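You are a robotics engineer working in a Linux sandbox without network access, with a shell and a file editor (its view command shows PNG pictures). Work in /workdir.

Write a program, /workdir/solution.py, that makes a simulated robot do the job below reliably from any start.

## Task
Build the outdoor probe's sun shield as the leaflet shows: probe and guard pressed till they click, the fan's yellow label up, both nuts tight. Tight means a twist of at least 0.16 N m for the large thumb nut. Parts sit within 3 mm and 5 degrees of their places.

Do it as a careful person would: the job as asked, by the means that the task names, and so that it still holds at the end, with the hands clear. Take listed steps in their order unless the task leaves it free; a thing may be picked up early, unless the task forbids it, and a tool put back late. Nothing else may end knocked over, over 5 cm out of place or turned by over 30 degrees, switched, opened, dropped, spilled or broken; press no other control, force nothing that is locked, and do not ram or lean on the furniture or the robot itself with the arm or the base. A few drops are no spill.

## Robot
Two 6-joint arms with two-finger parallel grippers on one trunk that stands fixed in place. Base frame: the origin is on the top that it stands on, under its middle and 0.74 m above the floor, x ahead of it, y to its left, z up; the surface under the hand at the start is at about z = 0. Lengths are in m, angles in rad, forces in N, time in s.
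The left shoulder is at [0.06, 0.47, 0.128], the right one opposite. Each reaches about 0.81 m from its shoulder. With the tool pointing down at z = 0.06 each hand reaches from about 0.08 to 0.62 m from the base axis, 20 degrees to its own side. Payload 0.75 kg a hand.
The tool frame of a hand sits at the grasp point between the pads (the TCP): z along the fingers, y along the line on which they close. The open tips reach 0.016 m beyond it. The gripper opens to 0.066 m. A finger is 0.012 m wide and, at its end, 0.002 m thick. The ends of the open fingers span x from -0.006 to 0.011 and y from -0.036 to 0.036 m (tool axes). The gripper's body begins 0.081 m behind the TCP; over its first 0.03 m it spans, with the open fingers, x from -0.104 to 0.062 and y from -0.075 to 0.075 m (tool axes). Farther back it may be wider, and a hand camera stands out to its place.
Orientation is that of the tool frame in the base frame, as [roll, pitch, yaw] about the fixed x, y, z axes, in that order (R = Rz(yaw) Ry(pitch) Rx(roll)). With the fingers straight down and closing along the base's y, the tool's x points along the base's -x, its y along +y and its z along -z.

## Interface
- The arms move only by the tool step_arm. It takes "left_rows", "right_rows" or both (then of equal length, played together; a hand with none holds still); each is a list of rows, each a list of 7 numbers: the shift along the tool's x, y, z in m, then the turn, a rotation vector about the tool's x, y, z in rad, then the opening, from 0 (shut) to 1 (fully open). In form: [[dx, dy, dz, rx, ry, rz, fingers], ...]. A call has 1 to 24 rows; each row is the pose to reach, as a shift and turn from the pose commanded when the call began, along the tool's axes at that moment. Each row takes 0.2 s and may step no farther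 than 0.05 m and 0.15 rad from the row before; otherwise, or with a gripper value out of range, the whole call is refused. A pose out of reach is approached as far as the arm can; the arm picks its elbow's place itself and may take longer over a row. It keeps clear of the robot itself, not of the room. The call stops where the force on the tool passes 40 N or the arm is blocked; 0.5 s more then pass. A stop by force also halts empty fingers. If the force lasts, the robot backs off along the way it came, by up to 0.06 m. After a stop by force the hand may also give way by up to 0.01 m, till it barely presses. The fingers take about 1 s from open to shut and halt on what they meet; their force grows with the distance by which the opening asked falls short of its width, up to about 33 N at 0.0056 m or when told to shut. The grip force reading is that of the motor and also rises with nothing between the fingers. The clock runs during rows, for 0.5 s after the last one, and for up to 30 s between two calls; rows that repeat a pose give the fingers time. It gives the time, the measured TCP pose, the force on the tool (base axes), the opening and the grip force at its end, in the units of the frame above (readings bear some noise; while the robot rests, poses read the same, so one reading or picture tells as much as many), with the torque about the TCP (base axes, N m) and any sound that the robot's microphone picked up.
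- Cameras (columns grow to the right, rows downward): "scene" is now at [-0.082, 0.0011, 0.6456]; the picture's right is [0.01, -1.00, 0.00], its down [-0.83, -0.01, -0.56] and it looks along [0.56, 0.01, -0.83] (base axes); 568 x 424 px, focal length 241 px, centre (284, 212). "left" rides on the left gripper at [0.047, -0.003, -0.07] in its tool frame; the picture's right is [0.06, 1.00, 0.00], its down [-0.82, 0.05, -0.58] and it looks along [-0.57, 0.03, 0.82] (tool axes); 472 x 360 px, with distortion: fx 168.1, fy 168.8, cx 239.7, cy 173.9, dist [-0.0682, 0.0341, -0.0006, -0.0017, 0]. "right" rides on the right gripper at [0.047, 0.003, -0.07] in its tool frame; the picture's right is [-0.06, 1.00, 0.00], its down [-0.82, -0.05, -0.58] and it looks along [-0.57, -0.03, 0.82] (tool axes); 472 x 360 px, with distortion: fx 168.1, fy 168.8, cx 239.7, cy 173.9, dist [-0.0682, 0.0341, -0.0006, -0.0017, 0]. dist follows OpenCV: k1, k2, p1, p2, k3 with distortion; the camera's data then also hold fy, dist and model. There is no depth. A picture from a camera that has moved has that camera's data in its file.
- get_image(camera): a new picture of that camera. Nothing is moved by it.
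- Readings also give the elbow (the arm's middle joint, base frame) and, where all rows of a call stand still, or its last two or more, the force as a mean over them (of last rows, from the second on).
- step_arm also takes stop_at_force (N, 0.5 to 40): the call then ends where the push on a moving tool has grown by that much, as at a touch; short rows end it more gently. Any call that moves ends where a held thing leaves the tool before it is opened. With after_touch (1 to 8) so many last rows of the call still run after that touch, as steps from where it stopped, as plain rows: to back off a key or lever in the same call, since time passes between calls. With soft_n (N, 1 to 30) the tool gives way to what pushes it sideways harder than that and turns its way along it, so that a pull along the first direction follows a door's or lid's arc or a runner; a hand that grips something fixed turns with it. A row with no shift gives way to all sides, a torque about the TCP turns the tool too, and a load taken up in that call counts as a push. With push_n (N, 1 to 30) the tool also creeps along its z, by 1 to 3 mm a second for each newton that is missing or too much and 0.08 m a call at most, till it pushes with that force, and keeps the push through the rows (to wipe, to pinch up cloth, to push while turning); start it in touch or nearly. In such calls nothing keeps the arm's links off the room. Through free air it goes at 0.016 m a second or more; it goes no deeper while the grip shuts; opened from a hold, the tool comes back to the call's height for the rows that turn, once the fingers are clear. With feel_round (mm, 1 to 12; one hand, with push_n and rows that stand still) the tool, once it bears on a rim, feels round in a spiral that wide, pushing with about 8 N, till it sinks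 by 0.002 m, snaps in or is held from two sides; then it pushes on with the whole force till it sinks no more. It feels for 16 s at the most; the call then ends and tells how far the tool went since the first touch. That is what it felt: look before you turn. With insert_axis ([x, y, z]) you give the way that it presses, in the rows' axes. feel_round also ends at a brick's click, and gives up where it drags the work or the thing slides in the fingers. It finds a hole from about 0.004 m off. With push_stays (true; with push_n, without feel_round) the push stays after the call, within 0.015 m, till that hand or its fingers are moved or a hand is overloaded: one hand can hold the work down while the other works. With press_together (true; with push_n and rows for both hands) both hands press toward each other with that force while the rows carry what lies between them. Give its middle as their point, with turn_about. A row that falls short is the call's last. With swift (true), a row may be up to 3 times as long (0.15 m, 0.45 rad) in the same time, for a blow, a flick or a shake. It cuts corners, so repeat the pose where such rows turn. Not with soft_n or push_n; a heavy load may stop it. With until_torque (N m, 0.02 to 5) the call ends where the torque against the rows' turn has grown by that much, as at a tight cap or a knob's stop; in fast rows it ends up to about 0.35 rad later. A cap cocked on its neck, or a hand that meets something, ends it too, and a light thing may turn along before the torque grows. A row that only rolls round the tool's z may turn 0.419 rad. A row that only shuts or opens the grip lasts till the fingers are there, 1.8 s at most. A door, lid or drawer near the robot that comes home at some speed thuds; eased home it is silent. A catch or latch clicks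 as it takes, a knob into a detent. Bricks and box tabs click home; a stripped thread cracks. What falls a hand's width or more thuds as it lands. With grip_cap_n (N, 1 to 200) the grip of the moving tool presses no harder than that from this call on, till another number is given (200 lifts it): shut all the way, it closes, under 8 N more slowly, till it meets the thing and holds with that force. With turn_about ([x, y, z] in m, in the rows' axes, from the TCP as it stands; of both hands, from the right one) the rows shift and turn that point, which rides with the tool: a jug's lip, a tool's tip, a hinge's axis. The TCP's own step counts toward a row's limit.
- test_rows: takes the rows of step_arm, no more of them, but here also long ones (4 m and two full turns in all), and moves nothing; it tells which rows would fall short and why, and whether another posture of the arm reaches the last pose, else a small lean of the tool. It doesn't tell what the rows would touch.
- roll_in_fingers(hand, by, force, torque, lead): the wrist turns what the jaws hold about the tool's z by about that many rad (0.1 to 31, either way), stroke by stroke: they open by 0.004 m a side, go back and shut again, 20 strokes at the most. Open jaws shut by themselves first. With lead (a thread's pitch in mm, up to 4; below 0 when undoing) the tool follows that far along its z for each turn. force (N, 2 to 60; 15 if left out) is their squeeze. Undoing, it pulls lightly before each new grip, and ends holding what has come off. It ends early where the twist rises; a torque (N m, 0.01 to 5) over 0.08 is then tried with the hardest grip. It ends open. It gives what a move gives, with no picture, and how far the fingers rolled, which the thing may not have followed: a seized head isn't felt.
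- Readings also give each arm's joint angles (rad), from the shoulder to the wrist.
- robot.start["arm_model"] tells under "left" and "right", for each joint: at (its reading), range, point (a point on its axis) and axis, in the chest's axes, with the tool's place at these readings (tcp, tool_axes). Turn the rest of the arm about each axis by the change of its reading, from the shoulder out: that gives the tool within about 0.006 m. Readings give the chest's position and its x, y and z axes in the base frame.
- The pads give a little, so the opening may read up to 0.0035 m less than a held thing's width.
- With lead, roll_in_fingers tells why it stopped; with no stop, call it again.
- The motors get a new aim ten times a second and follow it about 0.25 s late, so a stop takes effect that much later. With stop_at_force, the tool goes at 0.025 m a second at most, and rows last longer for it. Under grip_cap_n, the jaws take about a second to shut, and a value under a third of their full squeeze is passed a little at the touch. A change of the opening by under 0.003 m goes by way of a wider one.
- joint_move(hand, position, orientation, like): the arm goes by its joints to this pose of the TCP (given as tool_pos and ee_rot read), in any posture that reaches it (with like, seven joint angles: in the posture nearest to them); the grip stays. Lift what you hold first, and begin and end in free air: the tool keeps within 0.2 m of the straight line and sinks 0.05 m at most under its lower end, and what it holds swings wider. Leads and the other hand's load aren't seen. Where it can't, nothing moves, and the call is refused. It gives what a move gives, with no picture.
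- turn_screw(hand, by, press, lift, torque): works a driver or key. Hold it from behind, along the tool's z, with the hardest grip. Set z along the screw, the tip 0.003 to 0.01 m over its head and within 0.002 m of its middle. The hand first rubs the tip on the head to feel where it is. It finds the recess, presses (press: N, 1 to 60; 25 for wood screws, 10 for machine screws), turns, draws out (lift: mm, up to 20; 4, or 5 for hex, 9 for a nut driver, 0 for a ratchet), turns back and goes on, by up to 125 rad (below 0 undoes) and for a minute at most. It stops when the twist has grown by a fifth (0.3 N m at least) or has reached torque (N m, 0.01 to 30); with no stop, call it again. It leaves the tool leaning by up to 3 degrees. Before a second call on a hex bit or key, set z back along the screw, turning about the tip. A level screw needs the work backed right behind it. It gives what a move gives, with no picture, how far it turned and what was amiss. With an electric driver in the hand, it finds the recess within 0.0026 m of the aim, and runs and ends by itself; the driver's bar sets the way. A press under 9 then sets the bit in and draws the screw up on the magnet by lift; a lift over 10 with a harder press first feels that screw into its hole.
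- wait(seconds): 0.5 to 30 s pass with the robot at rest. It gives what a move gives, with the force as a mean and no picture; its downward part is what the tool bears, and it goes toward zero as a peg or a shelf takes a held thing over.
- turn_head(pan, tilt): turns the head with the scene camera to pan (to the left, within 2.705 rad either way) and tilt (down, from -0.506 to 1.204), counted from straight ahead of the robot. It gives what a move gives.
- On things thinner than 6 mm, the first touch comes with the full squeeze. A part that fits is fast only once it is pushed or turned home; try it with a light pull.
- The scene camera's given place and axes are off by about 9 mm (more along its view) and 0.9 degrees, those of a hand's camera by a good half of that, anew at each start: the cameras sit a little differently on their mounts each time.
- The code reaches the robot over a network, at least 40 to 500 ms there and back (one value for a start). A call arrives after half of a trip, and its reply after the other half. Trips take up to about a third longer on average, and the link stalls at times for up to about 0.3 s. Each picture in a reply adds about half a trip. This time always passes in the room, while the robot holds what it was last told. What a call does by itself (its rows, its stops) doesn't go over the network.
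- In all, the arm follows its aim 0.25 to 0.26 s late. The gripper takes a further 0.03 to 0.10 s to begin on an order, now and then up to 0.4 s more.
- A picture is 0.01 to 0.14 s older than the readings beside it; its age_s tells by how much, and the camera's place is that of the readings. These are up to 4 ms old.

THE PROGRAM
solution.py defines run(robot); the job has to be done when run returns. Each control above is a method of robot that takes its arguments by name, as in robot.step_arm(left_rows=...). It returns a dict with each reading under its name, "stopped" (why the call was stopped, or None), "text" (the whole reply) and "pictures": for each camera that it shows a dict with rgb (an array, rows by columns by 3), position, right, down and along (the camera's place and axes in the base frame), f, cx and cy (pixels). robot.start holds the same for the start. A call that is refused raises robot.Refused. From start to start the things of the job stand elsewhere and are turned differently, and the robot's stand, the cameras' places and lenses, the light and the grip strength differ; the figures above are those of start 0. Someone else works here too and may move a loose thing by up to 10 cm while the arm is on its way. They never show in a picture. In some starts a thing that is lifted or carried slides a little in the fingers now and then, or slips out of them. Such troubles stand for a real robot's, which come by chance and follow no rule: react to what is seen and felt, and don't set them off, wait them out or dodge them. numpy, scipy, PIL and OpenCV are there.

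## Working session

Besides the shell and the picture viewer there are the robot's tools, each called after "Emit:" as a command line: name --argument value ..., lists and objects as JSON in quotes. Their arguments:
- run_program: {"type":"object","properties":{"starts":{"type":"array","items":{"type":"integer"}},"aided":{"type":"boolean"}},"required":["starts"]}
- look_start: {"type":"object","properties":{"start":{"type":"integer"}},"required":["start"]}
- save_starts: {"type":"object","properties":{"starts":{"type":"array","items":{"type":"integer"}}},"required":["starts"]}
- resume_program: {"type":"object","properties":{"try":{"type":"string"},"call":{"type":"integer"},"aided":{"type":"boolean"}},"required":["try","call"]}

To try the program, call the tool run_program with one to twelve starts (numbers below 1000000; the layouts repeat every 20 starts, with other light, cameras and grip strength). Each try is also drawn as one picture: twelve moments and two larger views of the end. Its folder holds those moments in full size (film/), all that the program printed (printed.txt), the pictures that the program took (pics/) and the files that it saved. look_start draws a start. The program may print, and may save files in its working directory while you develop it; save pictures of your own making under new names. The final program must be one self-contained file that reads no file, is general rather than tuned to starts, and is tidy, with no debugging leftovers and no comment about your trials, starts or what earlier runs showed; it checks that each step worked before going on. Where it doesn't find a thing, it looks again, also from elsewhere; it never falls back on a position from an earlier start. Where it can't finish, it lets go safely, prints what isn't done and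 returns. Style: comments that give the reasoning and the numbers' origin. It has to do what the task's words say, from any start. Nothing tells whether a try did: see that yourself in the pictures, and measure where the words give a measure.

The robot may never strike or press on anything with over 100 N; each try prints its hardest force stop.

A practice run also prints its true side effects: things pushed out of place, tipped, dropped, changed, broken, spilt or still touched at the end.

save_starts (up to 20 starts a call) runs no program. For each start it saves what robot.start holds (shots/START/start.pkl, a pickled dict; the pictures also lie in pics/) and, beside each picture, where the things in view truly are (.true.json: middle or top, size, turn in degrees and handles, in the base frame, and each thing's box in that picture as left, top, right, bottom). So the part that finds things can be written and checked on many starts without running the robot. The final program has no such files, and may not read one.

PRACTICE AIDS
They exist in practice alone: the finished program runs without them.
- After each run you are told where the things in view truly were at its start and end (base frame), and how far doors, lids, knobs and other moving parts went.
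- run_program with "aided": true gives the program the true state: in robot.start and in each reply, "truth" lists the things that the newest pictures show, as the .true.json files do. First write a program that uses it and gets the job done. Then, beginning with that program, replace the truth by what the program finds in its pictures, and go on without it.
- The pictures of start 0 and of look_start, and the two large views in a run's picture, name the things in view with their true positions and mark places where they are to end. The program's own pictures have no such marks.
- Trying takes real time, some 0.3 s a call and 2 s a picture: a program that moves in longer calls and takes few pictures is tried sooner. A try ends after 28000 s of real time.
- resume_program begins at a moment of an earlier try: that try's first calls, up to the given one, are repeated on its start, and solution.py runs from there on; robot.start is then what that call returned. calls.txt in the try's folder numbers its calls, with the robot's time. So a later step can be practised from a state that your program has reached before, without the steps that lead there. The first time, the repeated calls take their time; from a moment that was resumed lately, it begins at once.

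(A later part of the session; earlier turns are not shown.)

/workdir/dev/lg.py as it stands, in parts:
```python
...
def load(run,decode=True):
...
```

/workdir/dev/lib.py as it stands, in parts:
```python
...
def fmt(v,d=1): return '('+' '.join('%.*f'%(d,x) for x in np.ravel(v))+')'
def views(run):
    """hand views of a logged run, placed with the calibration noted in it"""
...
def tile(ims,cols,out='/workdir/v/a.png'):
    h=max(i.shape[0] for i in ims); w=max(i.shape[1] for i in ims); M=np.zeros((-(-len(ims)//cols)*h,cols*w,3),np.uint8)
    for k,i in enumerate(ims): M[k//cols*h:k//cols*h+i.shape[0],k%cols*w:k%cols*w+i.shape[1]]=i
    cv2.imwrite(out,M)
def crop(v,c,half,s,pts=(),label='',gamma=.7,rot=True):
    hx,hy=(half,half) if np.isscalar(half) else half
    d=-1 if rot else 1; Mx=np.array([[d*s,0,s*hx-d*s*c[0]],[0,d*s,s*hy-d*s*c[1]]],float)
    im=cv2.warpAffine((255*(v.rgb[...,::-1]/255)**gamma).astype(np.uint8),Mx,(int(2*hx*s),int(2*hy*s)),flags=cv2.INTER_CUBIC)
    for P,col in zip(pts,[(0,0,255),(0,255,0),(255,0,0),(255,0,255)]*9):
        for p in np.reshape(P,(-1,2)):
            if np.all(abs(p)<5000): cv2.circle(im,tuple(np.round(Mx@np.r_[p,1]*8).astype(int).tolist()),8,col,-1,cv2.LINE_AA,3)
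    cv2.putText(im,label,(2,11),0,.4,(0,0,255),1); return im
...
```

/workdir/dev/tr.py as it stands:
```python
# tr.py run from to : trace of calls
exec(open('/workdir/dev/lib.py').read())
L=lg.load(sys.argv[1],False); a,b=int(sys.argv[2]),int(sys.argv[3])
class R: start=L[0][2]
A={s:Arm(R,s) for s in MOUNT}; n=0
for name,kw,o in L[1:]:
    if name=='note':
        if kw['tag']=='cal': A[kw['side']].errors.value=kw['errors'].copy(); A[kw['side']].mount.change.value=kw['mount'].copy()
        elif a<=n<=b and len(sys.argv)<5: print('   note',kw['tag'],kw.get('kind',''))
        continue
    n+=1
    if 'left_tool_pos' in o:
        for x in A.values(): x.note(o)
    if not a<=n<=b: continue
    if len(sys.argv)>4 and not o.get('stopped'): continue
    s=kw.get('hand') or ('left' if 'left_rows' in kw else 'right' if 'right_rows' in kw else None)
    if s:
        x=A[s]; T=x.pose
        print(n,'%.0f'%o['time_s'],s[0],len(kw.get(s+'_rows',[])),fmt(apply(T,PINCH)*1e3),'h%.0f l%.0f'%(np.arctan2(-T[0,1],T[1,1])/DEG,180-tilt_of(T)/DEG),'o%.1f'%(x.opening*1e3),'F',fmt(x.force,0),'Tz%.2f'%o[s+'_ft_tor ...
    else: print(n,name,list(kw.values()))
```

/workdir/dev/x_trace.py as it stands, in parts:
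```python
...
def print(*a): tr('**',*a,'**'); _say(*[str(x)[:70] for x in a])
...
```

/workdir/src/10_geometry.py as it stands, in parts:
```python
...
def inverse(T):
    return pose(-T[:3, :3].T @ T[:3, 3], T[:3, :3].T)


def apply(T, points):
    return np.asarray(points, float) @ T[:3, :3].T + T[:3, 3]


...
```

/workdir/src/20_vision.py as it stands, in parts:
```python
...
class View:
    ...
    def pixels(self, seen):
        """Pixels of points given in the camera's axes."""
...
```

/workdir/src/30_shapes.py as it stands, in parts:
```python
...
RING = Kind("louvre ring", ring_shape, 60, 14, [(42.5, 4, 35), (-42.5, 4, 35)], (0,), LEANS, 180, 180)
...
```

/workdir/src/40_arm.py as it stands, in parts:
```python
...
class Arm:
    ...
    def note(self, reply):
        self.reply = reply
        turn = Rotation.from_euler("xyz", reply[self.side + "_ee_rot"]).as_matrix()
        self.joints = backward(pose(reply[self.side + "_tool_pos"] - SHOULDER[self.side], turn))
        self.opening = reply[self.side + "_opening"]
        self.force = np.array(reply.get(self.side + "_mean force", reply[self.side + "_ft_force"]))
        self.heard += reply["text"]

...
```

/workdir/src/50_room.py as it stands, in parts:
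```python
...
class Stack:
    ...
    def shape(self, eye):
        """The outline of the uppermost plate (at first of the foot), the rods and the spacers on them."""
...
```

```bash
cd /workdir; cat src/80_building.py src/85_nuts.py src/90_run.py
```

```text
# ----------------------------------------------------------------------------
# Putting the parts on
# ----------------------------------------------------------------------------

# Where a part does not go on at once, these offsets (mm, away from the shoulder and across) are tried.
NUDGES = ((-0.4, 0, 0), (-1.4, 0, 0), (0.6, 0, 0), (-0.4, 1.2, 0), (-0.4, -1.2, 0))


class Builder(Handler):
    def best_way_on(self, kind, rod, hold):
        """The seat, turned as suits the left hand best, and how far above it that has to let go."""
        stack, points, options = self.room.stack, self.room.obstacles(), []
        seat, entry = stack.seat_of(kind, rod)
        for short in np.arange(0, 21, 5) * MM if kind in (RING, SHORT, LONG) else [0]:
            for goal in ways_to_hold(hold, stack.pose @ seat, kind.period):
                way = column(goal, short, entry + 15 * MM)  # the rods guide the hand here, so it needs no margin
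                ease = self.room.ease(self.left, points, way, kind.width + LEAST_PLAY, 0.0)
                if ease is not None:
                    options.append((ease - short / 3, inverse(stack.pose) @ goal @ hold, short))
        return max(options, key=lambda option: option[0])[1:] if options else None

    def fetch(self, kind, rod):
        """End with such a part in the left hand; one that it cannot take well is first moved."""
        stack = self.room.stack
        parts = sorted((part for part in self.room.loose if part.kind is kind),
                       key=lambda part: length(part.position - SHOULDER["left"]) + len(part.failed))
        if not parts:
            raise Setback(f"no {kind.name} is found")
        parts = [part for part in parts if part.gap_to(stack.position) < FOOT_RADIUS] or parts  # one in the way goes first
        for _ in range(4):
            for part in parts:
                if not part.tipped:
                    grasp = self.best_grasp(self.left, part, kind.leans, lambda hold: self.best_way_on(kind, rod, hold))
                    if grasp:
                        return self.take(self.left, grasp)
            parts = [self.move_nearer(parts)]
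            if not stack.measured:
                self.look_at_stack()
        raise Setback(f"the left hand cannot take the {kind.name}")

    def make_way_for_roof(self):
        """The roof comes as high as the hand's body, so a nut that could not be taken beside it is moved first."""
        stack = self.room.stack
        roof = Part(ROOF, stack.pose @ stack.seat_of(ROOF, 0)[0])
        for nut in [part for part in self.room.loose if part.kind is NUT and roof.gap_to(part.middle) < 0.1]:
            if not self.best_grasp(self.left, nut, NUT.leans, lambda hold: True, PLAY + 4 * MM, [roof]):
                self.move_nearer([nut])

    def guide_offset(self, view, kind, rod):
        """How far the tip that a part has to go over shows from where the stack as a whole puts it."""
        stack = self.room.stack
        if kind is GUARD:  # the probe's plug has some play in its socket
            plug = pose(-5.5 * MM * UP)
            _, socket = settle([view], lambda eye: moved(seated_probe_shape(eye - plug[:3, 3]), plug),
                               [shifted(stack.pose, UP * SOCKET_TOP)], [0.4 * MM, 0.4 * MM, 0.3 * MM, 0.05, 0.05, FIXED],
                               (5, 3, 2, 1.5))
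            return (apply(socket @ plug, UP * PROBE.height) - stack.position) * (1, 1, 0)
        if kind in ON_RODS:
            share, place = settle([view], lambda eye: rod_shape(eye, RODS[rod], max(stack.levels[rod] + 2 * MM, ROD_TOP - 0.021)),
                              [stack.pose], [MM, MM, 0.3 * MM, FIXED, FIXED, FIXED], (2.5, 2, 1.5))
            return (place[:3, 3] - stack.position) * (1, 1, 0) * (share > 0.65)
        return np.zeros(3)

    def start_on(self, kind, rod):
        """Bring the held part a few millimetres onto its guide. Gives its seat and where to let go."""
        arm, stack = self.left, self.room.stack
        entry = stack.seat_of(kind, rod)[1]
        for nudge in NUDGES:
            way = self.best_way_on(kind, rod, arm.hold)
            if way is None:
                break
            seat, short = way
            self.carry(arm, arm.raised(shifted(stack.pose @ seat @ inverse(arm.hold), UP * (entry + HOVER + (kind is NUT) * 0.018))))
            view = arm.look()
            if not self.measure_hold(arm, view):
                break
            if kind not in PLATES:  # a plate hides the stack
                self.measure_stack(view)
            offset = self.guide_offset(view, kind, rod) + rot_z(arm.bearing(stack.position)) @ nudge * MM
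            goal, point = shifted(stack.pose @ seat @ inverse(arm.hold), offset + UP * entry), arm.hold[:3, 3]
            arm.sink_to(shifted(goal, 2 * MM * UP), point)
            arm.sink_to(shifted(goal, -5 * MM * UP), point, 2 * MM, steer=0)
            self.check_load(arm)
            miss = arm.miss(goal, point)  # the probe meets its catch early
            if "snap" in arm.heard or miss[2] < (-0.8 if kind is PROBE else -2.5) * MM and length(miss[:2]) < 3 * MM:
                return seat, short
            arm.trim[2] = 0
            arm.rise(0.02)
        raise Setback(f"the {kind.name} does not go on")

    def click_home(self, goal, point):
        arm = self.left
        if "snap" not in arm.heard:
            arm.sink_to(shifted(goal, 3 * MM * UP), point, 1.5 * MM, steer=0)
        for newtons in (6, 9, 12, 16, 20, 25):
            if "snap" not in arm.heard:
                arm.press(newtons, point)
        arm.press(0)
        return "snap" in arm.heard

    def lower_home(self, goal, point):
        """A hole may catch where a rod's thread ends, 13 mm down; past that the way is smooth."""
        arm = self.left
        past_thread = arm.miss(goal, point)[2] - 14 * MM
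        for height, within in [(past_thread, 2.5 * MM)] * int(past_thread > 0.01) + [(0, MM)]:
            if arm.miss(goal, point)[2] > height + 0.02:
                arm.slide(shifted(goal, UP * (height + 8 * MM)), 6 * MM)
            for wiggles in range(5):
                if wiggles:
                    arm.wiggle(point, 2 * (wiggles - 1))
                arm.sink_to(shifted(goal, UP * height), point, within, steer=0)
                self.check_load(arm)
                if arm.miss(goal, point)[2] < height + (6 if arm.load.kind is FAN else 2.5) * MM:
                    break
            else:
                return False
        return True

    def put_on(self, kind, rod):
        arm, stack = self.left, self.room.stack
        arm.heard, stack.measured = "", False
        seat, short = self.start_on(kind, rod)
        goal, point = shifted(stack.pose @ seat @ inverse(arm.hold), UP * short), arm.hold[:3, 3]
        if not (self.click_home if kind in (PROBE, GUARD) else self.lower_home)(goal, point):
            arm.rise(stack.seat_of(kind, rod)[1] - short - arm.miss(goal, point)[2] + 0.02, 4 * MM)
            raise Setback(f"the {kind.name} does not go home")
        if kind is ROOF:  # it comes to rest just where the threads end
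            arm.wiggle(point)
        self.let_go(arm, kind.width + LEAST_PLAY, max(ROD_TOP + 0.02 - apply(arm.pose, PINCH)[2], 0.02))
        stack.fitted.append(Part(kind, seat))

    def sits_well(self, view, part):
        stack = self.room.stack
        def shape(eye):
            edges = part.kind.shape(eye)
            for rod in apply(inverse(part.pose), np.c_[RODS, (ROD_TOP, ROD_TOP)]):
                edges = clear_of(edges, eye, 4 * MM, -1, rod[2], rod[:2])
            return edges
        tilt = 0.05 if part.kind.period else 0.01
        share, place = settle([view], shape, [stack.pose @ part.pose], [0.5 * MM, 0.5 * MM, 2 * MM, tilt, tilt, 0.02], (5, 3, 2, 1.5))
        return share > 0.45 and abs(place[2, 3] - stack.position[2] - part.position[2]) < 3 * MM and tilt_of(place) < 5 * DEG

    def check_seat(self):
        """A click has told that a part is home; any other must show in its place, from one side or another."""
        stack, part = self.room.stack, self.room.stack.fitted[-1]
        for aside in (0.0, 0.5, -0.5):
            view = self.look_at_stack(aside)
            if part.kind in (PROBE, GUARD) or self.sits_well(view, part):
                self.stack_view = self.look_at_stack() if aside else view
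                return
        stack.fitted.remove(part)
        self.room.lose(Part(part.kind, stack.pose @ part.pose))
        raise Setback(f"the {part.kind.name} does not sit in its place")

    def fallen_home(self, kind, rod):
        """A part that slipped out over the rods may have run down into its place by itself."""
        room, seat = self.room, self.room.stack.seat_of(kind, rod)[0]
        for part in room.loose:
            off = inverse(room.stack.pose @ seat) @ part.pose
            if (part.kind is kind and kind not in (PROBE, GUARD) and length(off[:3, 3]) < 3 * MM and not part.tipped
                    and (not kind.period or abs(wrap(yaw_of(off), kind.period)) < 5 * DEG)):
                room.loose.remove(part)
                room.stack.fitted.append(Part(kind, seat))
                return True
        return False

    def fit_part(self, kind, rod):
        room = self.room
        if not (room.stack.measured or room.disturbed):
            self.stack_view = self.look_at_stack()
        if room.disturbed or not room.stack.measured or all(part.kind is not kind for part in room.loose):
            self.look_again()
        if not self.fallen_home(kind, rod):
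            if kind is ROOF:
                self.make_way_for_roof()
            self.fetch(kind, rod)
            self.put_on(kind, rod)
        self.check_seat()
        self.rounds = 0


# ----------------------------------------------------------------------------
# Tightening the nuts
# ----------------------------------------------------------------------------

PITCH = 1 * MM  # a nut sinks by 6 mm in six turns
STROKE = 2.85  # the wrist rolls from minus this to plus this, just inside its range
# A nut is held near the axis that the wrist rolls about, yet away from the fingertips' back edge.
NUT_PINCH = np.array([1.3, 0.0, 14.0]) * MM
# N m at the wrist: 0.16 are asked, and friction blurs the measure by up to 0.07. A weak grip may
# slip on the knurl before the twist that is aimed at.
TIGHT_ENOUGH, TIGHT = 0.25, 0.28


class Tightener(Builder):
    def at_nut(self, nut, work):
        """Put the open fingers round a nut, the wrist wound back; do this work, and take them away."""
        arm, stack, view = self.left, self.room.stack, self.look_at_stack()
        share, place = settle([view], nut_shape, [stack.pose @ nut.pose], [MM, MM, 0.5 * MM, FIXED, FIXED, FIXED])
        if share < 0.5:
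            if nut.position[2] > THREAD_START - 2 * PITCH:  # so high it may have come off
                stack.fitted.remove(nut)
                self.room.lose(Part(NUT, stack.pose @ nut.pose))
            self.look_again()
            raise Setback("a thumb nut is not seen on its rod")
        point = apply(place, 8.5 * MM * UP)  # high on the knurl, as the hand goes down with the nut
        for lean in np.arange(6) * DEG:  # straight from above, unless the arm is too short for that
            turn = hand_rotation(arm.bearing(point), lean) @ rot_z(-STROKE)
            goal = pose(point - turn @ NUT_PINCH, turn)
            if arm.spare_reach(goal) > 0.025:
                break
        arm.fingers = NUT.width + PLAY
        self.go(arm, arm.raised(shifted(goal, UP * 0.018)))
        done = (arm.sink_to(goal, NUT_PINCH) or length(arm.miss(goal, NUT_PINCH)) < 2 * MM) and work(nut)
        self.let_go(arm, NUT.width + PLAY, 0.025)
        return done

    def run_down(self, nut):
        """Spin the nut in long strokes; gives whether it has begun to turn harder.

        If it creeps off the middle of the fingers, it pulls the hand aside: then look again.
        """
        arm, seat = self.left, self.room.stack.top
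        for stroke in range(8):
            if stroke:
                arm.grip(NUT.width + PLAY, rest=2)
                arm.roll(-STROKE)
            arm.grip(0, rest=2)
            start = arm.joints[5]
            free = arm.roll(STROKE, until_torque=0.12)
            nut.pose[2, 3] = max(seat, nut.position[2] - PITCH * (arm.joints[5] - start) / (2 * np.pi))
            if not free:
                return True
            if length(arm.miss(arm.goal, NUT_PINCH)[:2]) > 3.5 * MM or arm.opening < NUT.width - 4 * MM:
                break
        return False

    def pull_tight(self, nut):
        """Turn the nut on in small steps; gives whether it came tight within a sixth of a turn.

        The torque reading wanders by 0.1 N m, so the twist is taken from how much more the wrist
        lags behind its aim than it does with open fingers. Bearing down keeps the foot from turning.
        """
        arm = self.left
        arm.roll(arm.told[5] + 0.15, 0.05)
        free_lag, last, twists = arm.told[5] - arm.joints[5], arm.told[5] + 1.0, [0.0]
        arm.grip(0)
        arm.press(6, NUT_PINCH)
        while np.mean(twists[-2:]) < TIGHT and arm.told[5] < last:
            arm.roll(arm.told[5] + (0.1 if twists[-1] < 0.6 * TIGHT else 0.04), 0.05)
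            twists.append(STIFFNESS[5] * (arm.told[5] - arm.joints[5] - free_lag))
        arm.press(0)
        return np.convolve(twists, (0.5, 0.5)).max() >= TIGHT_ENOUGH

    def tighten(self, nut):
        seat = self.room.stack.top
        down = nut.position[2] <= seat
        for _ in range(10):
            if (down or self.at_nut(nut, self.run_down)) and self.at_nut(nut, self.pull_tight):
                nut.pose[2, 3] = seat
                return
            down = False
        raise Setback("a thumb nut does not come tight")


# ----------------------------------------------------------------------------
# The job
# ----------------------------------------------------------------------------

# The leaflet's order: what goes on, and on which rod.
STEPS = ([(PROBE, 0), (GUARD, 0)] + 3 * [(RING, 0), (SHORT, 0), (SHORT, 1)]
         + [(DECK, 0), (FAN, 0), (LONG, 0), (LONG, 1), (ROOF, 0), (NUT, 0), (NUT, 1)])
ATTEMPTS = 14  # at any one step


class Job(Tightener):
    def __init__(self, robot):
        super().__init__(robot)
        self.tight = []  # the nuts, as often as each was pulled tight

    def nut_to_tighten(self):
        """Each nut is tightened as it goes on; the second may draw the roof from under the first."""
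        nuts = [part for part in self.room.stack.fitted if part.kind is NUT]
        return next(iter((nuts + nuts[:-1])[len(self.tight):]), None)

    def next_step(self):
        fitted, nut = self.room.stack.fitted, self.nut_to_tighten()
        if self.open_table is None:
            self.make_out(*self.look_round(), [kind for kind, _ in STEPS])
        elif nut:
            self.tighten(nut)
            self.tight.append(nut)
        else:
            self.fit_part(*STEPS[len(fitted)])

    def clear_hands(self):
        for arm in self.arms:
            self.park(arm)

    def persist(self, action, attempts):
        """Gives whether the action worked in the end; after a setback it begins anew with empty hands."""
        for _ in range(attempts):
            try:
                self.free_hands()
                action()
                return True
            except (Setback, self.robot.Refused) as setback:
                print("Setback:", setback)
        return False

    def left_to_do(self):
        parts = [f"the {kind.name} is not on" for kind, _ in STEPS[len(self.room.stack.fitted):]]
        return parts + ["the nuts are not both tight"] * (len(self.tight) < 3)


def run(robot):
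    job = Job(robot)
    for _ in range(2 * len(STEPS)):
        if not (job.left_to_do() and job.persist(job.next_step, ATTEMPTS)):
            break
    job.persist(job.clear_hands, 4)
    print("Not done: " + ", ".join(job.left_to_do()) if job.left_to_do() else "The sun shield is built.")
```

```bash
cd /workdir; cat dev/lib.py dev/x_util.py dev/x_trace.py dev/x_drop.py dev/x_lie.py dev/rec.py dev/ed.py
```

```text
import sys,pickle,glob,os,time; sys.path.insert(0,'/workdir/dev'); import lg
for f in sorted(glob.glob('/workdir/src/*.py')): exec(compile(open(f).read(),f,'exec'))
np.set_printoptions(precision=1,suppress=True,linewidth=220,formatter={'float':lambda x:'%5.1f'%x})
def fmt(v,d=1): return '('+' '.join('%.*f'%(d,x) for x in np.ravel(v))+')'
def views(run):
    """hand views of a logged run, placed with the calibration noted in it"""
    L=lg.load(run)
    class R: start=L[0][2]
    A={s:Arm(R,s) for s in MOUNT}; V=[]; note={}; n=0
    for name,kw,o in L[1:]:
        if name=='note':
            if kw['tag']=='cal': A[kw['side']].errors.value=kw['errors'].copy(); A[kw['side']].mount.change.value=kw['mount'].copy()
            else: note=kw
            continue
        n+=1
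        if 'left_tool_pos' in o:
            for a in A.values(): a.note(o)
        if name=='get_image' and kw['camera'] in A:
            a=A[kw['camera']]; v=a.view_of(o['pictures'][a.side]); v.arm=a; v.note=note; v.tag=note.get('tag'); v.truth=o.get('truth'); v.n=n; v.run=run; v.tool=a.pose; V.append(v); note={}
    return V
def tile(ims,cols,out='/workdir/v/a.png'):
    h=max(i.shape[0] for i in ims); w=max(i.shape[1] for i in ims); M=np.zeros((-(-len(ims)//cols)*h,cols*w,3),np.uint8)
    for k,i in enumerate(ims): M[k//cols*h:k//cols*h+i.shape[0],k%cols*w:k%cols*w+i.shape[1]]=i
    cv2.imwrite(out,M)
def crop(v,c,half,s,pts=(),label='',gamma=.7,rot=True):
    hx,hy=(half,half) if np.isscalar(half) else half
    d=-1 if rot else 1; Mx=np.array([[d*s,0,s*hx-d*s*c[0]],[0,d*s,s*hy-d*s*c[1]]],float)
    im=cv2.warpAffine((255*(v.rgb[...,::-1]/255)**gamma).astype(np.uint8),Mx,(int(2*hx*s),int(2*hy*s)),flags=cv2.INTER_CUBIC)
    for P,col in zip(pts,[(0,0,255),(0,255,0),(255,0,0),(255,0,255)]*9):
        for p in np.reshape(P,(-1,2)):
            if np.all(abs(p)<5000): cv2.circle(im,tuple(np.round(Mx@np.r_[p,1]*8).astype(int).tolist()),8,col,-1,cv2.LINE_AA,3)
    cv2.putText(im,label,(2,11),0,.4,(0,0,255),1); return im
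exec(open('/workdir/dev/x_util.py').read())
def load_ck(pat):
    class U(pickle.Unpickler):
        def persistent_load(s,p): return None if p in 'RV' else KIND[p[1:]] if p[0]=='K' else globals()[p[1:]]
    return U(open(sorted(glob.glob('/workdir/runs/'+pat))[-1],'rb')).load()[0]

import pickle,glob,os,re,sys
NAME={SHORT:'short spacer',LONG:'long spacer',PROBE:'long probe',GUARD:'sintered probe guard',NUT:'large thumb nut',RING:'louvre ring',DECK:'fan deck',ROOF:'shield roof',FAN:'small fan'}
KIND={v:k for k,v in NAME.items()}
def fmt(v,d=1): return '('+' '.join('%.*f'%(d,x) for x in np.ravel(v))+')'
def extra(o): return ' | '.join(l for l in o['text'].split('\n') if not re.match('left_|right_|chest|head|time|left joints allow|right joints allow',l))
def near(robot,name,p):
    c=[t for t in robot.truth or [] if t['name']==name]
    return min(c,key=lambda t:length(np.subtract(t['centre'],p))) if c else None
def rel(t,p): return 'none' if t is None else fmt((np.subtract(t['centre'],p))*1e3)+'T%d'%t['tilt']
class _P(pickle.Pickler):
    def persistent_id(s,o):
        if isinstance(o,Kind): return 'K'+NAME[o]
        if type(o).__name__=='_Rec': return 'R'
        if isinstance(o,View): return 'V'
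        if isinstance(o,type) and globals().get(o.__name__) is o and o is not Rotation: return 'C'+o.__name__
def checkpoint(b,tag):
    r=b.robot; o=r.wait(seconds=0.5)
    with open('ck_%.1f_%.4f_%d_%s.pkl'%(o['time_s'],o['left_tool_pos'][0],r.n,tag),'wb') as f: _P(f).dump((b,tag))
def restore(robot):
    o=robot.start
    if o['time_s']==0: return None,None
    class U(pickle.Unpickler):
        def persistent_load(s,p): return robot if p=='R' else None if p=='V' else KIND[p[1:]] if p[0]=='K' else globals()[p[1:]]
    c=min(sorted(glob.glob('/workdir/runs/*/ck_*.pkl'))[::-1],key=lambda f:abs(float(f.split('ck_')[1].split('_')[0])-o['time_s'])+1000*abs(float(f.split('ck_')[1].split('_')[1])-o['left_tool_pos'][0]))
    print('restored',c[14:],o['time_s'],o['left_tool_pos'][0]); b,tag=U(open(c,'rb')).load()
    for a in (b.left,b.right): robot.note('cal',side=a.side,errors=a.errors.value,mount=a.mount.change.value)
    return b,tag

# ---- development trace: wraps the program, changes nothing in it ----
_T=open('trace.txt','w')
def tr(*a,nl=False): _T.write(('\n' if nl else ' ')+' '.join(map(str,a))); _T.flush()
def _wrap(owner,name):
    def deco(f):
        old=owner[name] if isinstance(owner,dict) else getattr(owner,name)
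        def new(*a,**k): return f(old,*a,**k)
        if isinstance(owner,dict): owner[name]=new
        else: setattr(owner,name,new)
    return deco
_F=[]
@_wrap(globals(),'fit')
def _(old,*a,**k): _F.append(old(*a,**k)); return _F[-1]
@_wrap(globals(),'settle')
def _(old,views,shape,guesses,*a,**k):
    s,p=old(views,shape,guesses,*a,**k); c=sys._getframe(2).f_code.co_name; d=(p-guesses[0])[:3,3]*1e3
    if c in ('match_fallen','take_stock'): return s,p
    tr({'locate':'loc','measure_stack':'stk','guide_offset':'tip','sits_well':'sit'}.get(c,c)+'%.0f'%(100*s)+(fmt(d,0) if length(d)>1.5 else '')+('t%.0f'%(tilt_of(p)/DEG) if tilt_of(p)>1.5*DEG else '')); return s,p
@_wrap(Handler,'measure_hold')
def _(old,b,arm,view):
    h=arm.hold; _F.clear(); s=old(b,arm,view); d=(arm.hold-h)[:3,3]*1e3; t=apart(h,arm.hold)[1]/DEG
    tr('hold%.0f'%(100*_F[0])+('/%.0f'%(100*_F[1]) if _F[1]>_F[0]+.08 else '')+(fmt(d,0) if length(d)>1.5 else '')+('t%.0f'%t if t>3 else '')); return s
@_wrap(Arm,'look')
def _(old,a):
    a.robot.note(sys._getframe(2).f_code.co_name,kind=a.load and NAME[a.load.kind],hold=a.hold,stack=JOB.room.stack and JOB.room.stack.pose,done=len(JOB.room.stack.fitted)); return old(a)
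@_wrap(Arm,'sink_to')
def _(old,a,goal,point=PINCH,*x,**k):
    ok=old(a,goal,point,*x,**k); m=rot_z(-a.bearing(goal[:3,3]))@a.miss(goal,point)*1e3
    tr(('v' if ok else 'BLOCK F%.0f'%a.force[2])+(fmt(m) if not ok or length(m[:2])>1.2 or m[2]<-2.5 else '')); return ok
@_wrap(Arm,'wiggle')
def _(old,a,p): z=apply(a.pose,p)[2]; old(a,p); tr('wig%.1f'%((apply(a.pose,p)[2]-z)*1e3))
@_wrap(Arm,'press')
def _(old,a,n,*x): old(a,n,*x); tr('p%d'%n)
@_wrap(Arm,'anchor')
def _(old,a): T=a.pose; old(a); tr('anc%.0f'%(apart(T,a.pose)[0]*1e3)+'!'*a.adrift)
@_wrap(Arm,'roll')
def _(old,a,q,*x,**k):
    g=a.goal; ok=old(a,q,*x,**k)
    if q>-2.84: tr(('S%.0f'%(length(a.miss(g,PINCH*UP)[:2])*1e3)+('' if ok else '@%.1f'%a.joints[5])) if k else 'r%.0f/%.0f'%((a.told-a.joints)[5]*1e3,100*a.reply['left_ft_torque'][2]))
    return ok
@_wrap(Arm,'note')
def _(old,a,o):
    old(a,o); e=extra(o)
    if o.get('stopped') or 'heard' in e: tr('<#%d %s>'%(a.robot.n,'tq' if 'the torque' in e and 'heard' not in e else re.sub(r'stops so far.*?\| |\(the readings.*','',e)[:110]))
    if 'stops so far: 2' in e and 'passed its limit' in e: raise RuntimeError('dev abort')
@_wrap(Handler,'take')
def _(old,b,a,g): tr('[%s%.0f%s#%d'%(a.side[0].upper(),g.lean/DEG,'e'*int(g.endwise),b.robot.n)); old(b,a,g); tr('o%.1f]'%(a.opening*1e3))
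@_wrap(Handler,'set_down')
def _(old,b,*x): tr('down'); p=old(b,*x); tr('@'+fmt(p.middle*1e3,0)+'t%.0f'%(tilt_of(p.pose)/DEG)*int(p.tipped)); return p
@_wrap(Surveyor,'make_out')
def _(old,b,s,v,k):
    old(b,s,v,k); tr('SURVEY#%d %d/%d'%(b.robot.n,len(b.room.loose),len(k)))
    for a in b.arms: a.of_fingers=[]; b.robot.note('cal',side=a.side,errors=a.errors.value,mount=a.mount.change.value)
@_wrap(Surveyor,'look_again')
def _(old,b):
    b.nsurvey=getattr(b,'nsurvey',0)+1
    if b.nsurvey>MAXAGAIN: raise RuntimeError('dev abort')
    tr('AGAIN#%d'%b.robot.n); old(b)
MAXAGAIN=4
@_wrap(Handler,'examine')
def _(old,b,a,p): tr('EXAM#%d'%b.robot.n); old(b,a,p)
_M=[]
@_wrap(globals(),'match_fallen')
def _(old,*a): r=old(*a); _M.extend(r); return r
@_wrap(Surveyor,'seek')
def _(old,b,p,*a):
    _M.clear(); ok=old(b,p,*a); s=[m[0] for m in _M if m[1] is p.pose] or [max([m[0] for m in _M]+[0])]
    tr('SEEK',p.kind.name[:5],'%.2f'%s[0],fmt(p.middle*1e3,0)+'t%.0f'%(tilt_of(p.pose)/DEG) if ok else 'NONE','true'+rel(near(b.robot,NAME[p.kind],p.middle),p.middle)); return ok
def truly(b,p):
    s=b.room.stack; c=apply(s.pose@p.pose,(0,0,p.kind.height/2)); t=near(b.robot,NAME[p.kind],c); f=near(b.robot,'shield foot',c)
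    if t and f: tr('TRUE'+rel(t,c+(f['centre']-s.position)*(1,1,0))+('y%.0f'%(wrap((t['yaw']-f['yaw'])*DEG,p.kind.period)/DEG) if p.kind.period else ''))
@_wrap(Builder,'check_seat')
def _(old,b):
    tr('|#%d'%b.robot.n); p=b.room.stack.fitted[-1]
    try: old(b); tr('ok')
    finally: truly(b,p)
@_wrap(Tightener,'at_nut')
def _(old,b,nut,w):
    tr('   ',w.__name__,'#%d'%b.robot.n,nl=True); r=old(b,nut,w); tr(r)
    if b.robot.truth: b.left.look(); truly(b,nut)
    return r
@_wrap(Job,'next_step')
def _(old,b):
    n=len(b.room.stack.fitted)
    if b.open_table is not None: checkpoint(b,n)
    tr(n,'tighten' if b.nut_to_tighten() else STEPS[n][0].name[:9],'#%d'%b.robot.n,nl=True); old(b)
_say=print
def print(*a): tr('**',*a,'**'); _say(*[str(x)[:70] for x in a])
_Job=Job; _run0=run
def run(robot):
    global JOB,Job
    JOB,_=restore(robot)
    if JOB is None: JOB=Job(robot)
    def Job(robot):
        global Job
        Job=_Job; return JOB
    _run0(robot); print('sim %.0f s, %d calls'%(JOB.left.reply['time_s'],robot.n))

# ---- experiment: let parts fall out at a random row of their carry ----
import random
DROP={'row':None}
def inject(robot):
    plain=robot.step_arm
    def step_arm(**kw):
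        s='left' if 'left_rows' in kw else 'right'; a=getattr(JOB,s); rows=kw[s+'_rows']
        if a.load and DROP['row'] is not None and any(f.name=='travel' for f in __import__('traceback').extract_stack()):
            k=min(DROP['row'],len(rows)-1) if len(rows)<24 else DROP['row']
            if k<len(rows):
                rows=[r[:6]+[r[6] if i<k-1 else (a.width+5*MM)/WIDEST] for i,r in enumerate(rows[:k+2])]
                plain(**{s+'_rows':rows}); o=plain(**{s+'_rows':[[0]*7]}); DROP['row']=None
                return dict(o,stopped='injected',text=o['text']+'\nDROP %d'%k)
            DROP['row']-=len(rows)
        return plain(**kw)
    robot.step_arm=step_arm
    return random.Random(int(robot.start['left_tool_pos'][0]*1e4)*7+int(robot.start['left_tool_pos'][1]*1e4))
MAXAGAIN=12

def run(robot):
    global JOB
    b=JOB=Job(robot); rnd=inject(robot); b.next_step(); b.stack_view=b.look_at_stack(); room=b.room
    def state(kind,p): b.look_from_head(); tr('NOW'+rel(near(robot,NAME[kind],p),p))
    for kind in rnd.sample([PROBE,GUARD,SHORT,LONG,NUT,FAN],3)+[RING]:
        tr(kind.name,'#%d'%robot.n,nl=True); S={}
        def lay():
            if room.disturbed: b.look_again()
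            if kind is RING: DROP['row']=rnd.randint(5,14); S['p']=1; b.fetch(RING,0); S['p']=b.left.load; b.put_on(RING,0)
            b.choices_of_places=lambda k:[b.free_places(k,np.pi/2)]
            try: S['p']=b.move_nearer([p for p in room.loose if p.kind is kind])
            finally: del b.choices_of_places
        b.persist(lay,1 if kind is RING else 2); DROP['row']=None
        if not isinstance(S.get('p'),Part): continue
        tr('   ',nl=True)
        def stand():
            if room.disturbed: b.look_again()
            for _ in range(4):
                if not S['p'].tipped: break
                S['p']=b.move_nearer([S['p']]); state(kind,S['p'].middle)
        b.persist(stand,4)


# ---- development recorder ----
import pickle as _pk, time as _tm, traceback as _tb
np.set_printoptions(precision=4, suppress=True, linewidth=200)
class _Rec:
    def __init__(s, robot):
        s._r = robot; s.start = robot.start; s.Refused = robot.Refused; s.n = 0; s.truth = robot.start.get('truth')
        s._f = open('log.pkl', 'wb'); s._put('start', {}, robot.start)
    def _put(s, name, kw, o):
        o = dict(o); o['pictures'] = {k: {**v, 'rgb': cv2.imencode('.png', v['rgb'])[1]} for k, v in o.get('pictures', {}).items()}
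        _pk.dump((name, kw, o), s._f); s._f.flush()
    def note(s, tag, **kw): _pk.dump(('note', dict(kw, tag=tag), {}), s._f); s._f.flush()
    def __getattr__(s, name):
        f = getattr(s._r, name)
        def call(**kw):
            o = f(**kw); s.n += 1; s._put(name, kw, o); s.truth = o.get('truth', s.truth); return o
        return call
_run = run
def run(robot):
    global REC
    REC = _Rec(robot); t = _tm.time()
    try: _run(REC)
    except Exception as e: print('CRASH', repr(e), [(f.name, f.lineno) for f in _tb.extract_tb(e.__traceback__)[1:]])
    finally: print('real %.0f s cpu %.0f s' % (_tm.time() - t, _tm.process_time()))
import glob
def _p(p): return p if '/' in p else glob.glob('/workdir/src/%s_*.py'%p)[0]
def sub(p,a,b):
    p=_p(p); s=open(p).read(); assert a in s,(p,a); open(p,'w').write(s.replace(a,b))
def cut(p,a,b,new):
    p=_p(p); s=open(p).read(); i=s.index(a); j=s.index(b,i) if b else len(s); open(p,'w').write(s[:i]+new+s[j:])
```

```bash
cd /workdir; cut -c1-330 runs/031_start165/trace.txt | tail -22; echo; cat runs/031_start165/printed.txt | tail -20 | cut -c1-250
```

```text
0 probe #0 anc0 anc1 SURVEY#52 18/18 stk84
fan #55 [R50#55 loc85 v o38.9] down hold96(-1 0 3) v @(169 50 20)t90
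    [L-40#71 loc88t90 v o38.7] down hold83 BLOCK F8(0.4 0.8 0.5) @(231 110 10) NOW(-4.9 1.1 0.0)T0
short spacer #93 [R50#93 loc81 v(0.9 1.3 0.6) o11.2] down hold91(-1 -0 2) v @(180 20 7)t90
    [L50#110 loc98t90 v(1.2 0.5 0.8) o11.2] down hold75/85 v @(280 50 8) NOW(-2.9 1.3 -0.0)T0
thumb nut #131 [R50#131 loc76(-0 1 1) v o23.7] down hold76 BLOCK F5(0.7 0.8 1.4) @(179 31 12)t90
    [L50#149 loc88(2 1 1)t90 ** Setback: the thumb nut is turned otherwise than it seemed ** [L50#154 loc83(2 -0 0)t90 v o23.9] down hold74 BLOCK F8(0.1 0.2 1.3) @(140 110 7) NOW(-2.3 1.1 0.0)T0
louvre ring #173 [L0#173 loc93 loc93 v o32.6] <#182 DROP 13> ** Setback: the louvre ring has slipped out of the fingers **
    AGAIN#184 anc1 find_stack_and_boards96 find_stack_and_boards96(2 1 0) find_stack_and_boards94 find_stack_and_boards92 stk88 stk74 stk85 SEEK louvr 0.94 (312 330 26)t178 true(-3.2 1.1 -0.9)T180 [L-40#236 loc91t178 loc93t178 v o33.9] down hold12/24 v @(69 231 7) NOW(24.2 -48.0 0.0)T180 ** real 941 s cpu 213 s **

Setback: the thumb nut is turned otherwise than it seemed
Setback: the louvre ring has slipped out of the fingers
real 941 s cpu 213 s
```

```bash
cd /workdir; cat > /tmp/a.py <<'E'
exec(open('dev/lib.py').read())
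V=views('031_start165'); ims=[]
for v in V:
    if v.n>=236:
        pts=[]
        if v.note.get('kind'):
            hold=v.note['hold']; rel_=inverse(v.arm.mount.pose)@hold
            pts=[v.pixels(apply(rel_,RING.shape(inverse(rel_)[:3,3])[:,:3]))]
            print(hold*[1,1,1,1e3])
        print(v.n,v.tag,v.tool*[1,1,1,1e3],[(t['centre'],t['tilt']) for t in v.truth if t['name']=='louvre ring'])
        ims.append(crop(v,(236,180),(236,180),1.3,pts,'%d %s'%(v.n,v.tag)))
tile(ims,2)
E
OMP_NUM_THREADS=1 python /tmp/a.py; python dev/tr.py 031_start165 241 256 | cut -c1-200
```

```text
236 look_at_stack [[ -1.0  -0.0   0.2 366.3]
 [ -0.0   1.0   0.0 104.7]
 [ -0.2   0.0  -1.0 191.9]
 [  0.0   0.0   0.0 1000.0]] [([0.309, 0.331, 0.025], 180), ([0.28, 0.305, 0.012], 0), ([0.402, 0.461, 0.012], 0)]
238 take [[  0.4   0.9   0.3 342.8]
 [  0.7  -0.5   0.6 296.1]
 [  0.6   0.0  -0.8  63.4]
 [  0.0   0.0   0.0 1000.0]] [([0.309, 0.331, 0.025], 180), ([0.28, 0.305, 0.012], 0), ([0.402, 0.461, 0.012], 0)]
[[  0.4  -0.7  -0.6   5.4]
 [  0.9   0.5  -0.0 -42.5]
 [  0.3  -0.5   0.8  10.4]
 [  0.0   0.0   0.0 1000.0]]
246 set_down [[ -0.3  -0.1   1.0  88.6]
 [  0.2   1.0   0.2 266.4]
 [ -0.9   0.2  -0.2  97.4]
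 [  0.0   0.0   0.0 1000.0]] [([0.102, 0.229, 0.085], 64), ([0.28, 0.302, 0.012], 0), ([0.402, 0.461, 0.012], 0)]
241 621 l 4 (347.6 306.6 28.1) h-124 l40 o46.0 F (1 -0 2) Tz0.10 
242 622 l 1 (348.3 306.8 28.2) h-124 l40 o34.1 F (0 -1 4) Tz0.07 
243 623 l 2 (348.3 306.8 28.2) h-124 l40 o33.9 F (-0 0 5) Tz0.01 
244 628 l 24 (139.6 262.7 139.6) h-4 l67 o33.9 F (-1 -1 1) Tz-0.05 
245 631 l 11 (101.0 269.5 90.6) h6 l77 o33.9 F (-1 -1 1) Tz0.02 
   note set_down louvre ring
246 get_image ['left']
247 633 l 4 (103.1 270.8 74.7) h6 l77 o33.9 F (-1 -1 2) Tz-0.01 
248 634 l 4 (103.5 271.6 68.4) h6 l77 o33.9 F (0 -1 1) Tz0.02 
249 636 l 4 (103.1 272.3 65.9) h6 l76 o33.9 F (0 1 0) Tz0.00 
250 637 l 1 (103.2 272.5 65.4) h7 l77 o41.0 F (1 2 2) Tz0.06 
251 640 l 10 (6.8 255.6 87.3) h6 l76 o41.0 F (4 2 0) Tz-0.13 
252 645 l 24 (296.9 370.1 226.4) h-4 l16 o41.0 F (-0 0 -2) Tz0.06 
253 648 l 9 (335.2 470.1 228.3) h-0 l1 o41.0 F (3 0 2) Tz-0.01 
254 get_image ['scene']
```

View /workdir/v/a.png

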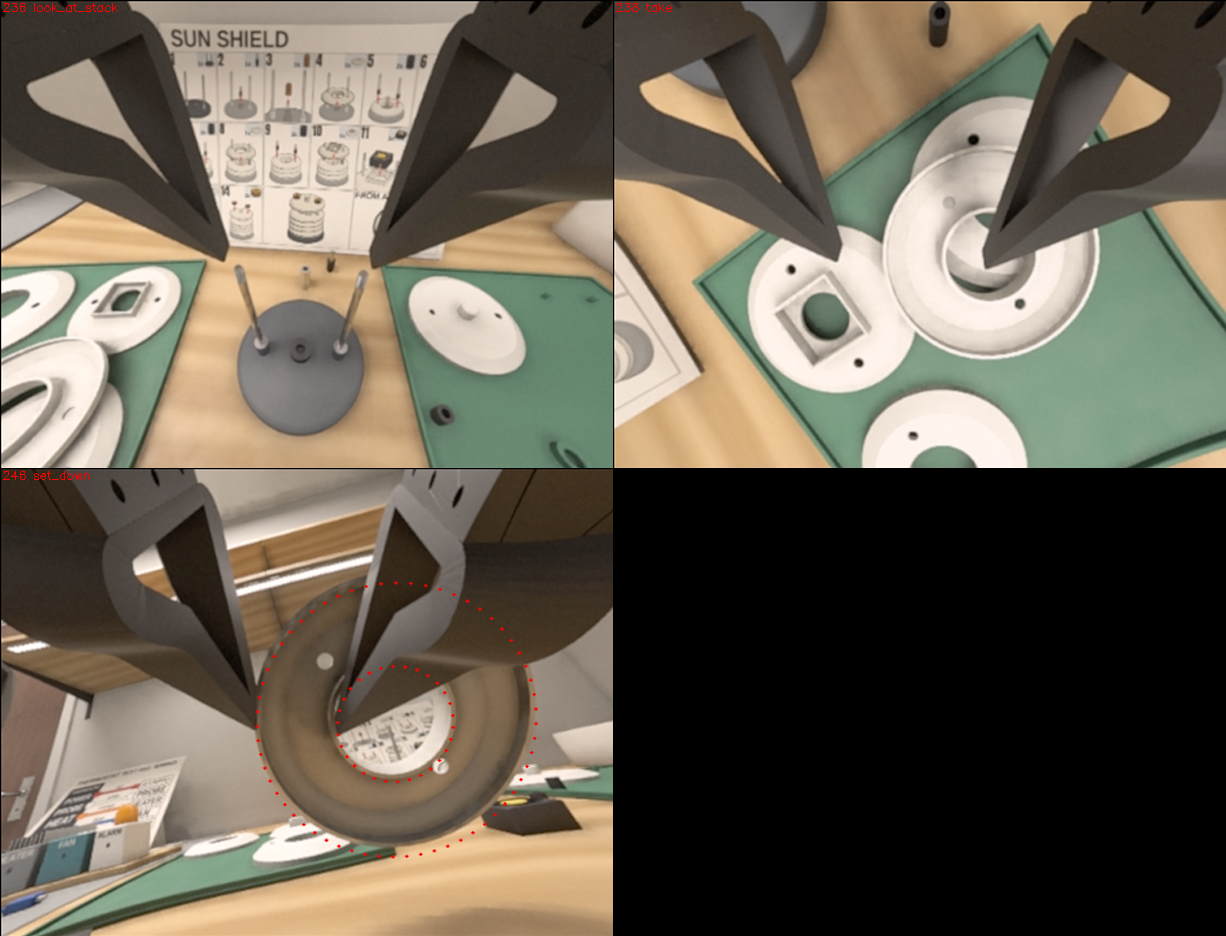

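```bash
cd /workdir; sed -i "s/if c in ('match_fallen','take_stock')/if c in ('match_fallen','take_stock','find_stack_and_boards','<listcomp>')/; s/def _(old,a,p): z=apply(a.pose,p)\[2\]; old(a,p)/def _(old,a,p,*x): z=apply(a.pose,p)[2]; old(a,p,*x)/" dev/x_trace.py; sed -E 's/find_stack_and_boards[0-9]*(\([^)]*\))? //g' runs/031_start157/trace.txt | cut -c1-600 | tail -4; head -2 runs/031_start157/trace.txt; cat > /tmp/a.py <<'E'
exec(open('dev/lib.py').read())
L=lg.load('031_start157')
for t in L[0][2]['truth']: print(t['name'],t['centre'],t['tilt'])
V=views('031_start157'); ims=[]
for v in V:
    if v.tag in('take','examine') and v.n>150:
        print(v.n,v.tag,fmt(v.tool[:3,3]*1e3,0),[(t['name'][:8],t['centre'],t['tilt']) for t in v.truth if t['name'] in('louvre ring','fan deck')])
        ims.append(crop(v,(236,180),(236,180),.8,[],'%d %s'%(v.n,v.tag)))
sc=[o['pictures']['scene']['rgb'] for n,k,o in L if n=='get_image' and k['camera']=='scene']
ims=[cv2.resize(sc[0][...,::-1],(377,288))]+ims[-7:]
tile(ims,4)
E
OMP_NUM_THREADS=1 python /tmp/a.py
```

```text
    [R50#118 loc96t90 v o11.3] down hold78 v @(261 59 8) NOW(-6.7 -5.1 0.0)T0
fan #139 [R50#139 loc75(1 0 -1) v o38.9] down hold92 v @(140 120 20)t90
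    [L50#155 loc78(-1 1 -1)t90 v o38.9] down hold72(-1 0 -1)t3 v @(241 140 10) NOW(-5.5 -7.6 0.0)T0
louvre ring #177 [L0#177 loc11 loc11 EXAM#180 SEEK louvr 0.69 (439 316 12)t0 true(1.9 129.4 -0.1)T0 ** Setback: the louvre ring is not as it was ** ** real 717 s cpu 122 s **

0 probe #0 anc0 anc0 SURVEY#52 18/18 stk79
shield foot [0.386, 0.083, 0.073] 0
louvre ring [0.301, 0.449, 0.012] 0
short spacer [0.172, -0.252, 0.008] 0
louvre ring [0.161, 0.241, 0.007] 0
short spacer [0.346, -0.302, 0.008] 0
short spacer [0.505, 0.173, 0.008] 0
louvre ring [0.441, 0.445, 0.012] 0
short spacer [0.375, -0.27, 0.013] 0
short spacer [0.349, -0.051, 0.013] 0
fan deck [0.438, 0.305, 0.017] 0
small fan [0.29, -0.066, 0.015] 0
shield roof [0.432, -0.083, 0.019] 0
long spacer [0.278, -0.165, 0.024] 0
long spacer [0.432, -0.197, 0.024] 0
long probe [0.126, -0.121, 0.022] 0
sintered probe guard [0.229, 0.042, 0.013] 0
160 take (147 106 83) [('louvre r', [0.301, 0.449, 0.012], 0), ('louvre r', [0.161, 0.241, 0.007], 0), ('louvre r', [0.441, 0.445, 0.012], 0), ('fan deck', [0.438, 0.305, 0.017], 0)]
180 take (549 335 66) [('louvre r', [0.301, 0.449, 0.012], 0), ('louvre r', [0.161, 0.241, 0.007], 0), ('louvre r', [0.441, 0.445, 0.012], 0), ('fan deck', [0.438, 0.305, 0.017], 0)]
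182 examine (510 355 128) [('louvre r', [0.301, 0.449, 0.012], 0), ('louvre r', [0.161, 0.241, 0.007], 0), ('louvre r', [0.441, 0.445, 0.012], 0), ('fan deck', [0.438, 0.305, 0.017], 0)]
184 examine (508 351 88) [('louvre r', [0.301, 0.449, 0.012], 0), ('louvre r', [0.161, 0.241, 0.007], 0), ('louvre r', [0.441, 0.445, 0.012], 0), ('fan deck', [0.438, 0.305, 0.017], 0)]
186 examine (509 352 88) [('louvre r', [0.301, 0.449, 0.012], 0), ('louvre r', [0.161, 0.241, 0.007], 0), ('louvre r', [0.441, 0.445, 0.012], 0), ('fan deck', [0.438, 0.305, 0.017], 0)]
```

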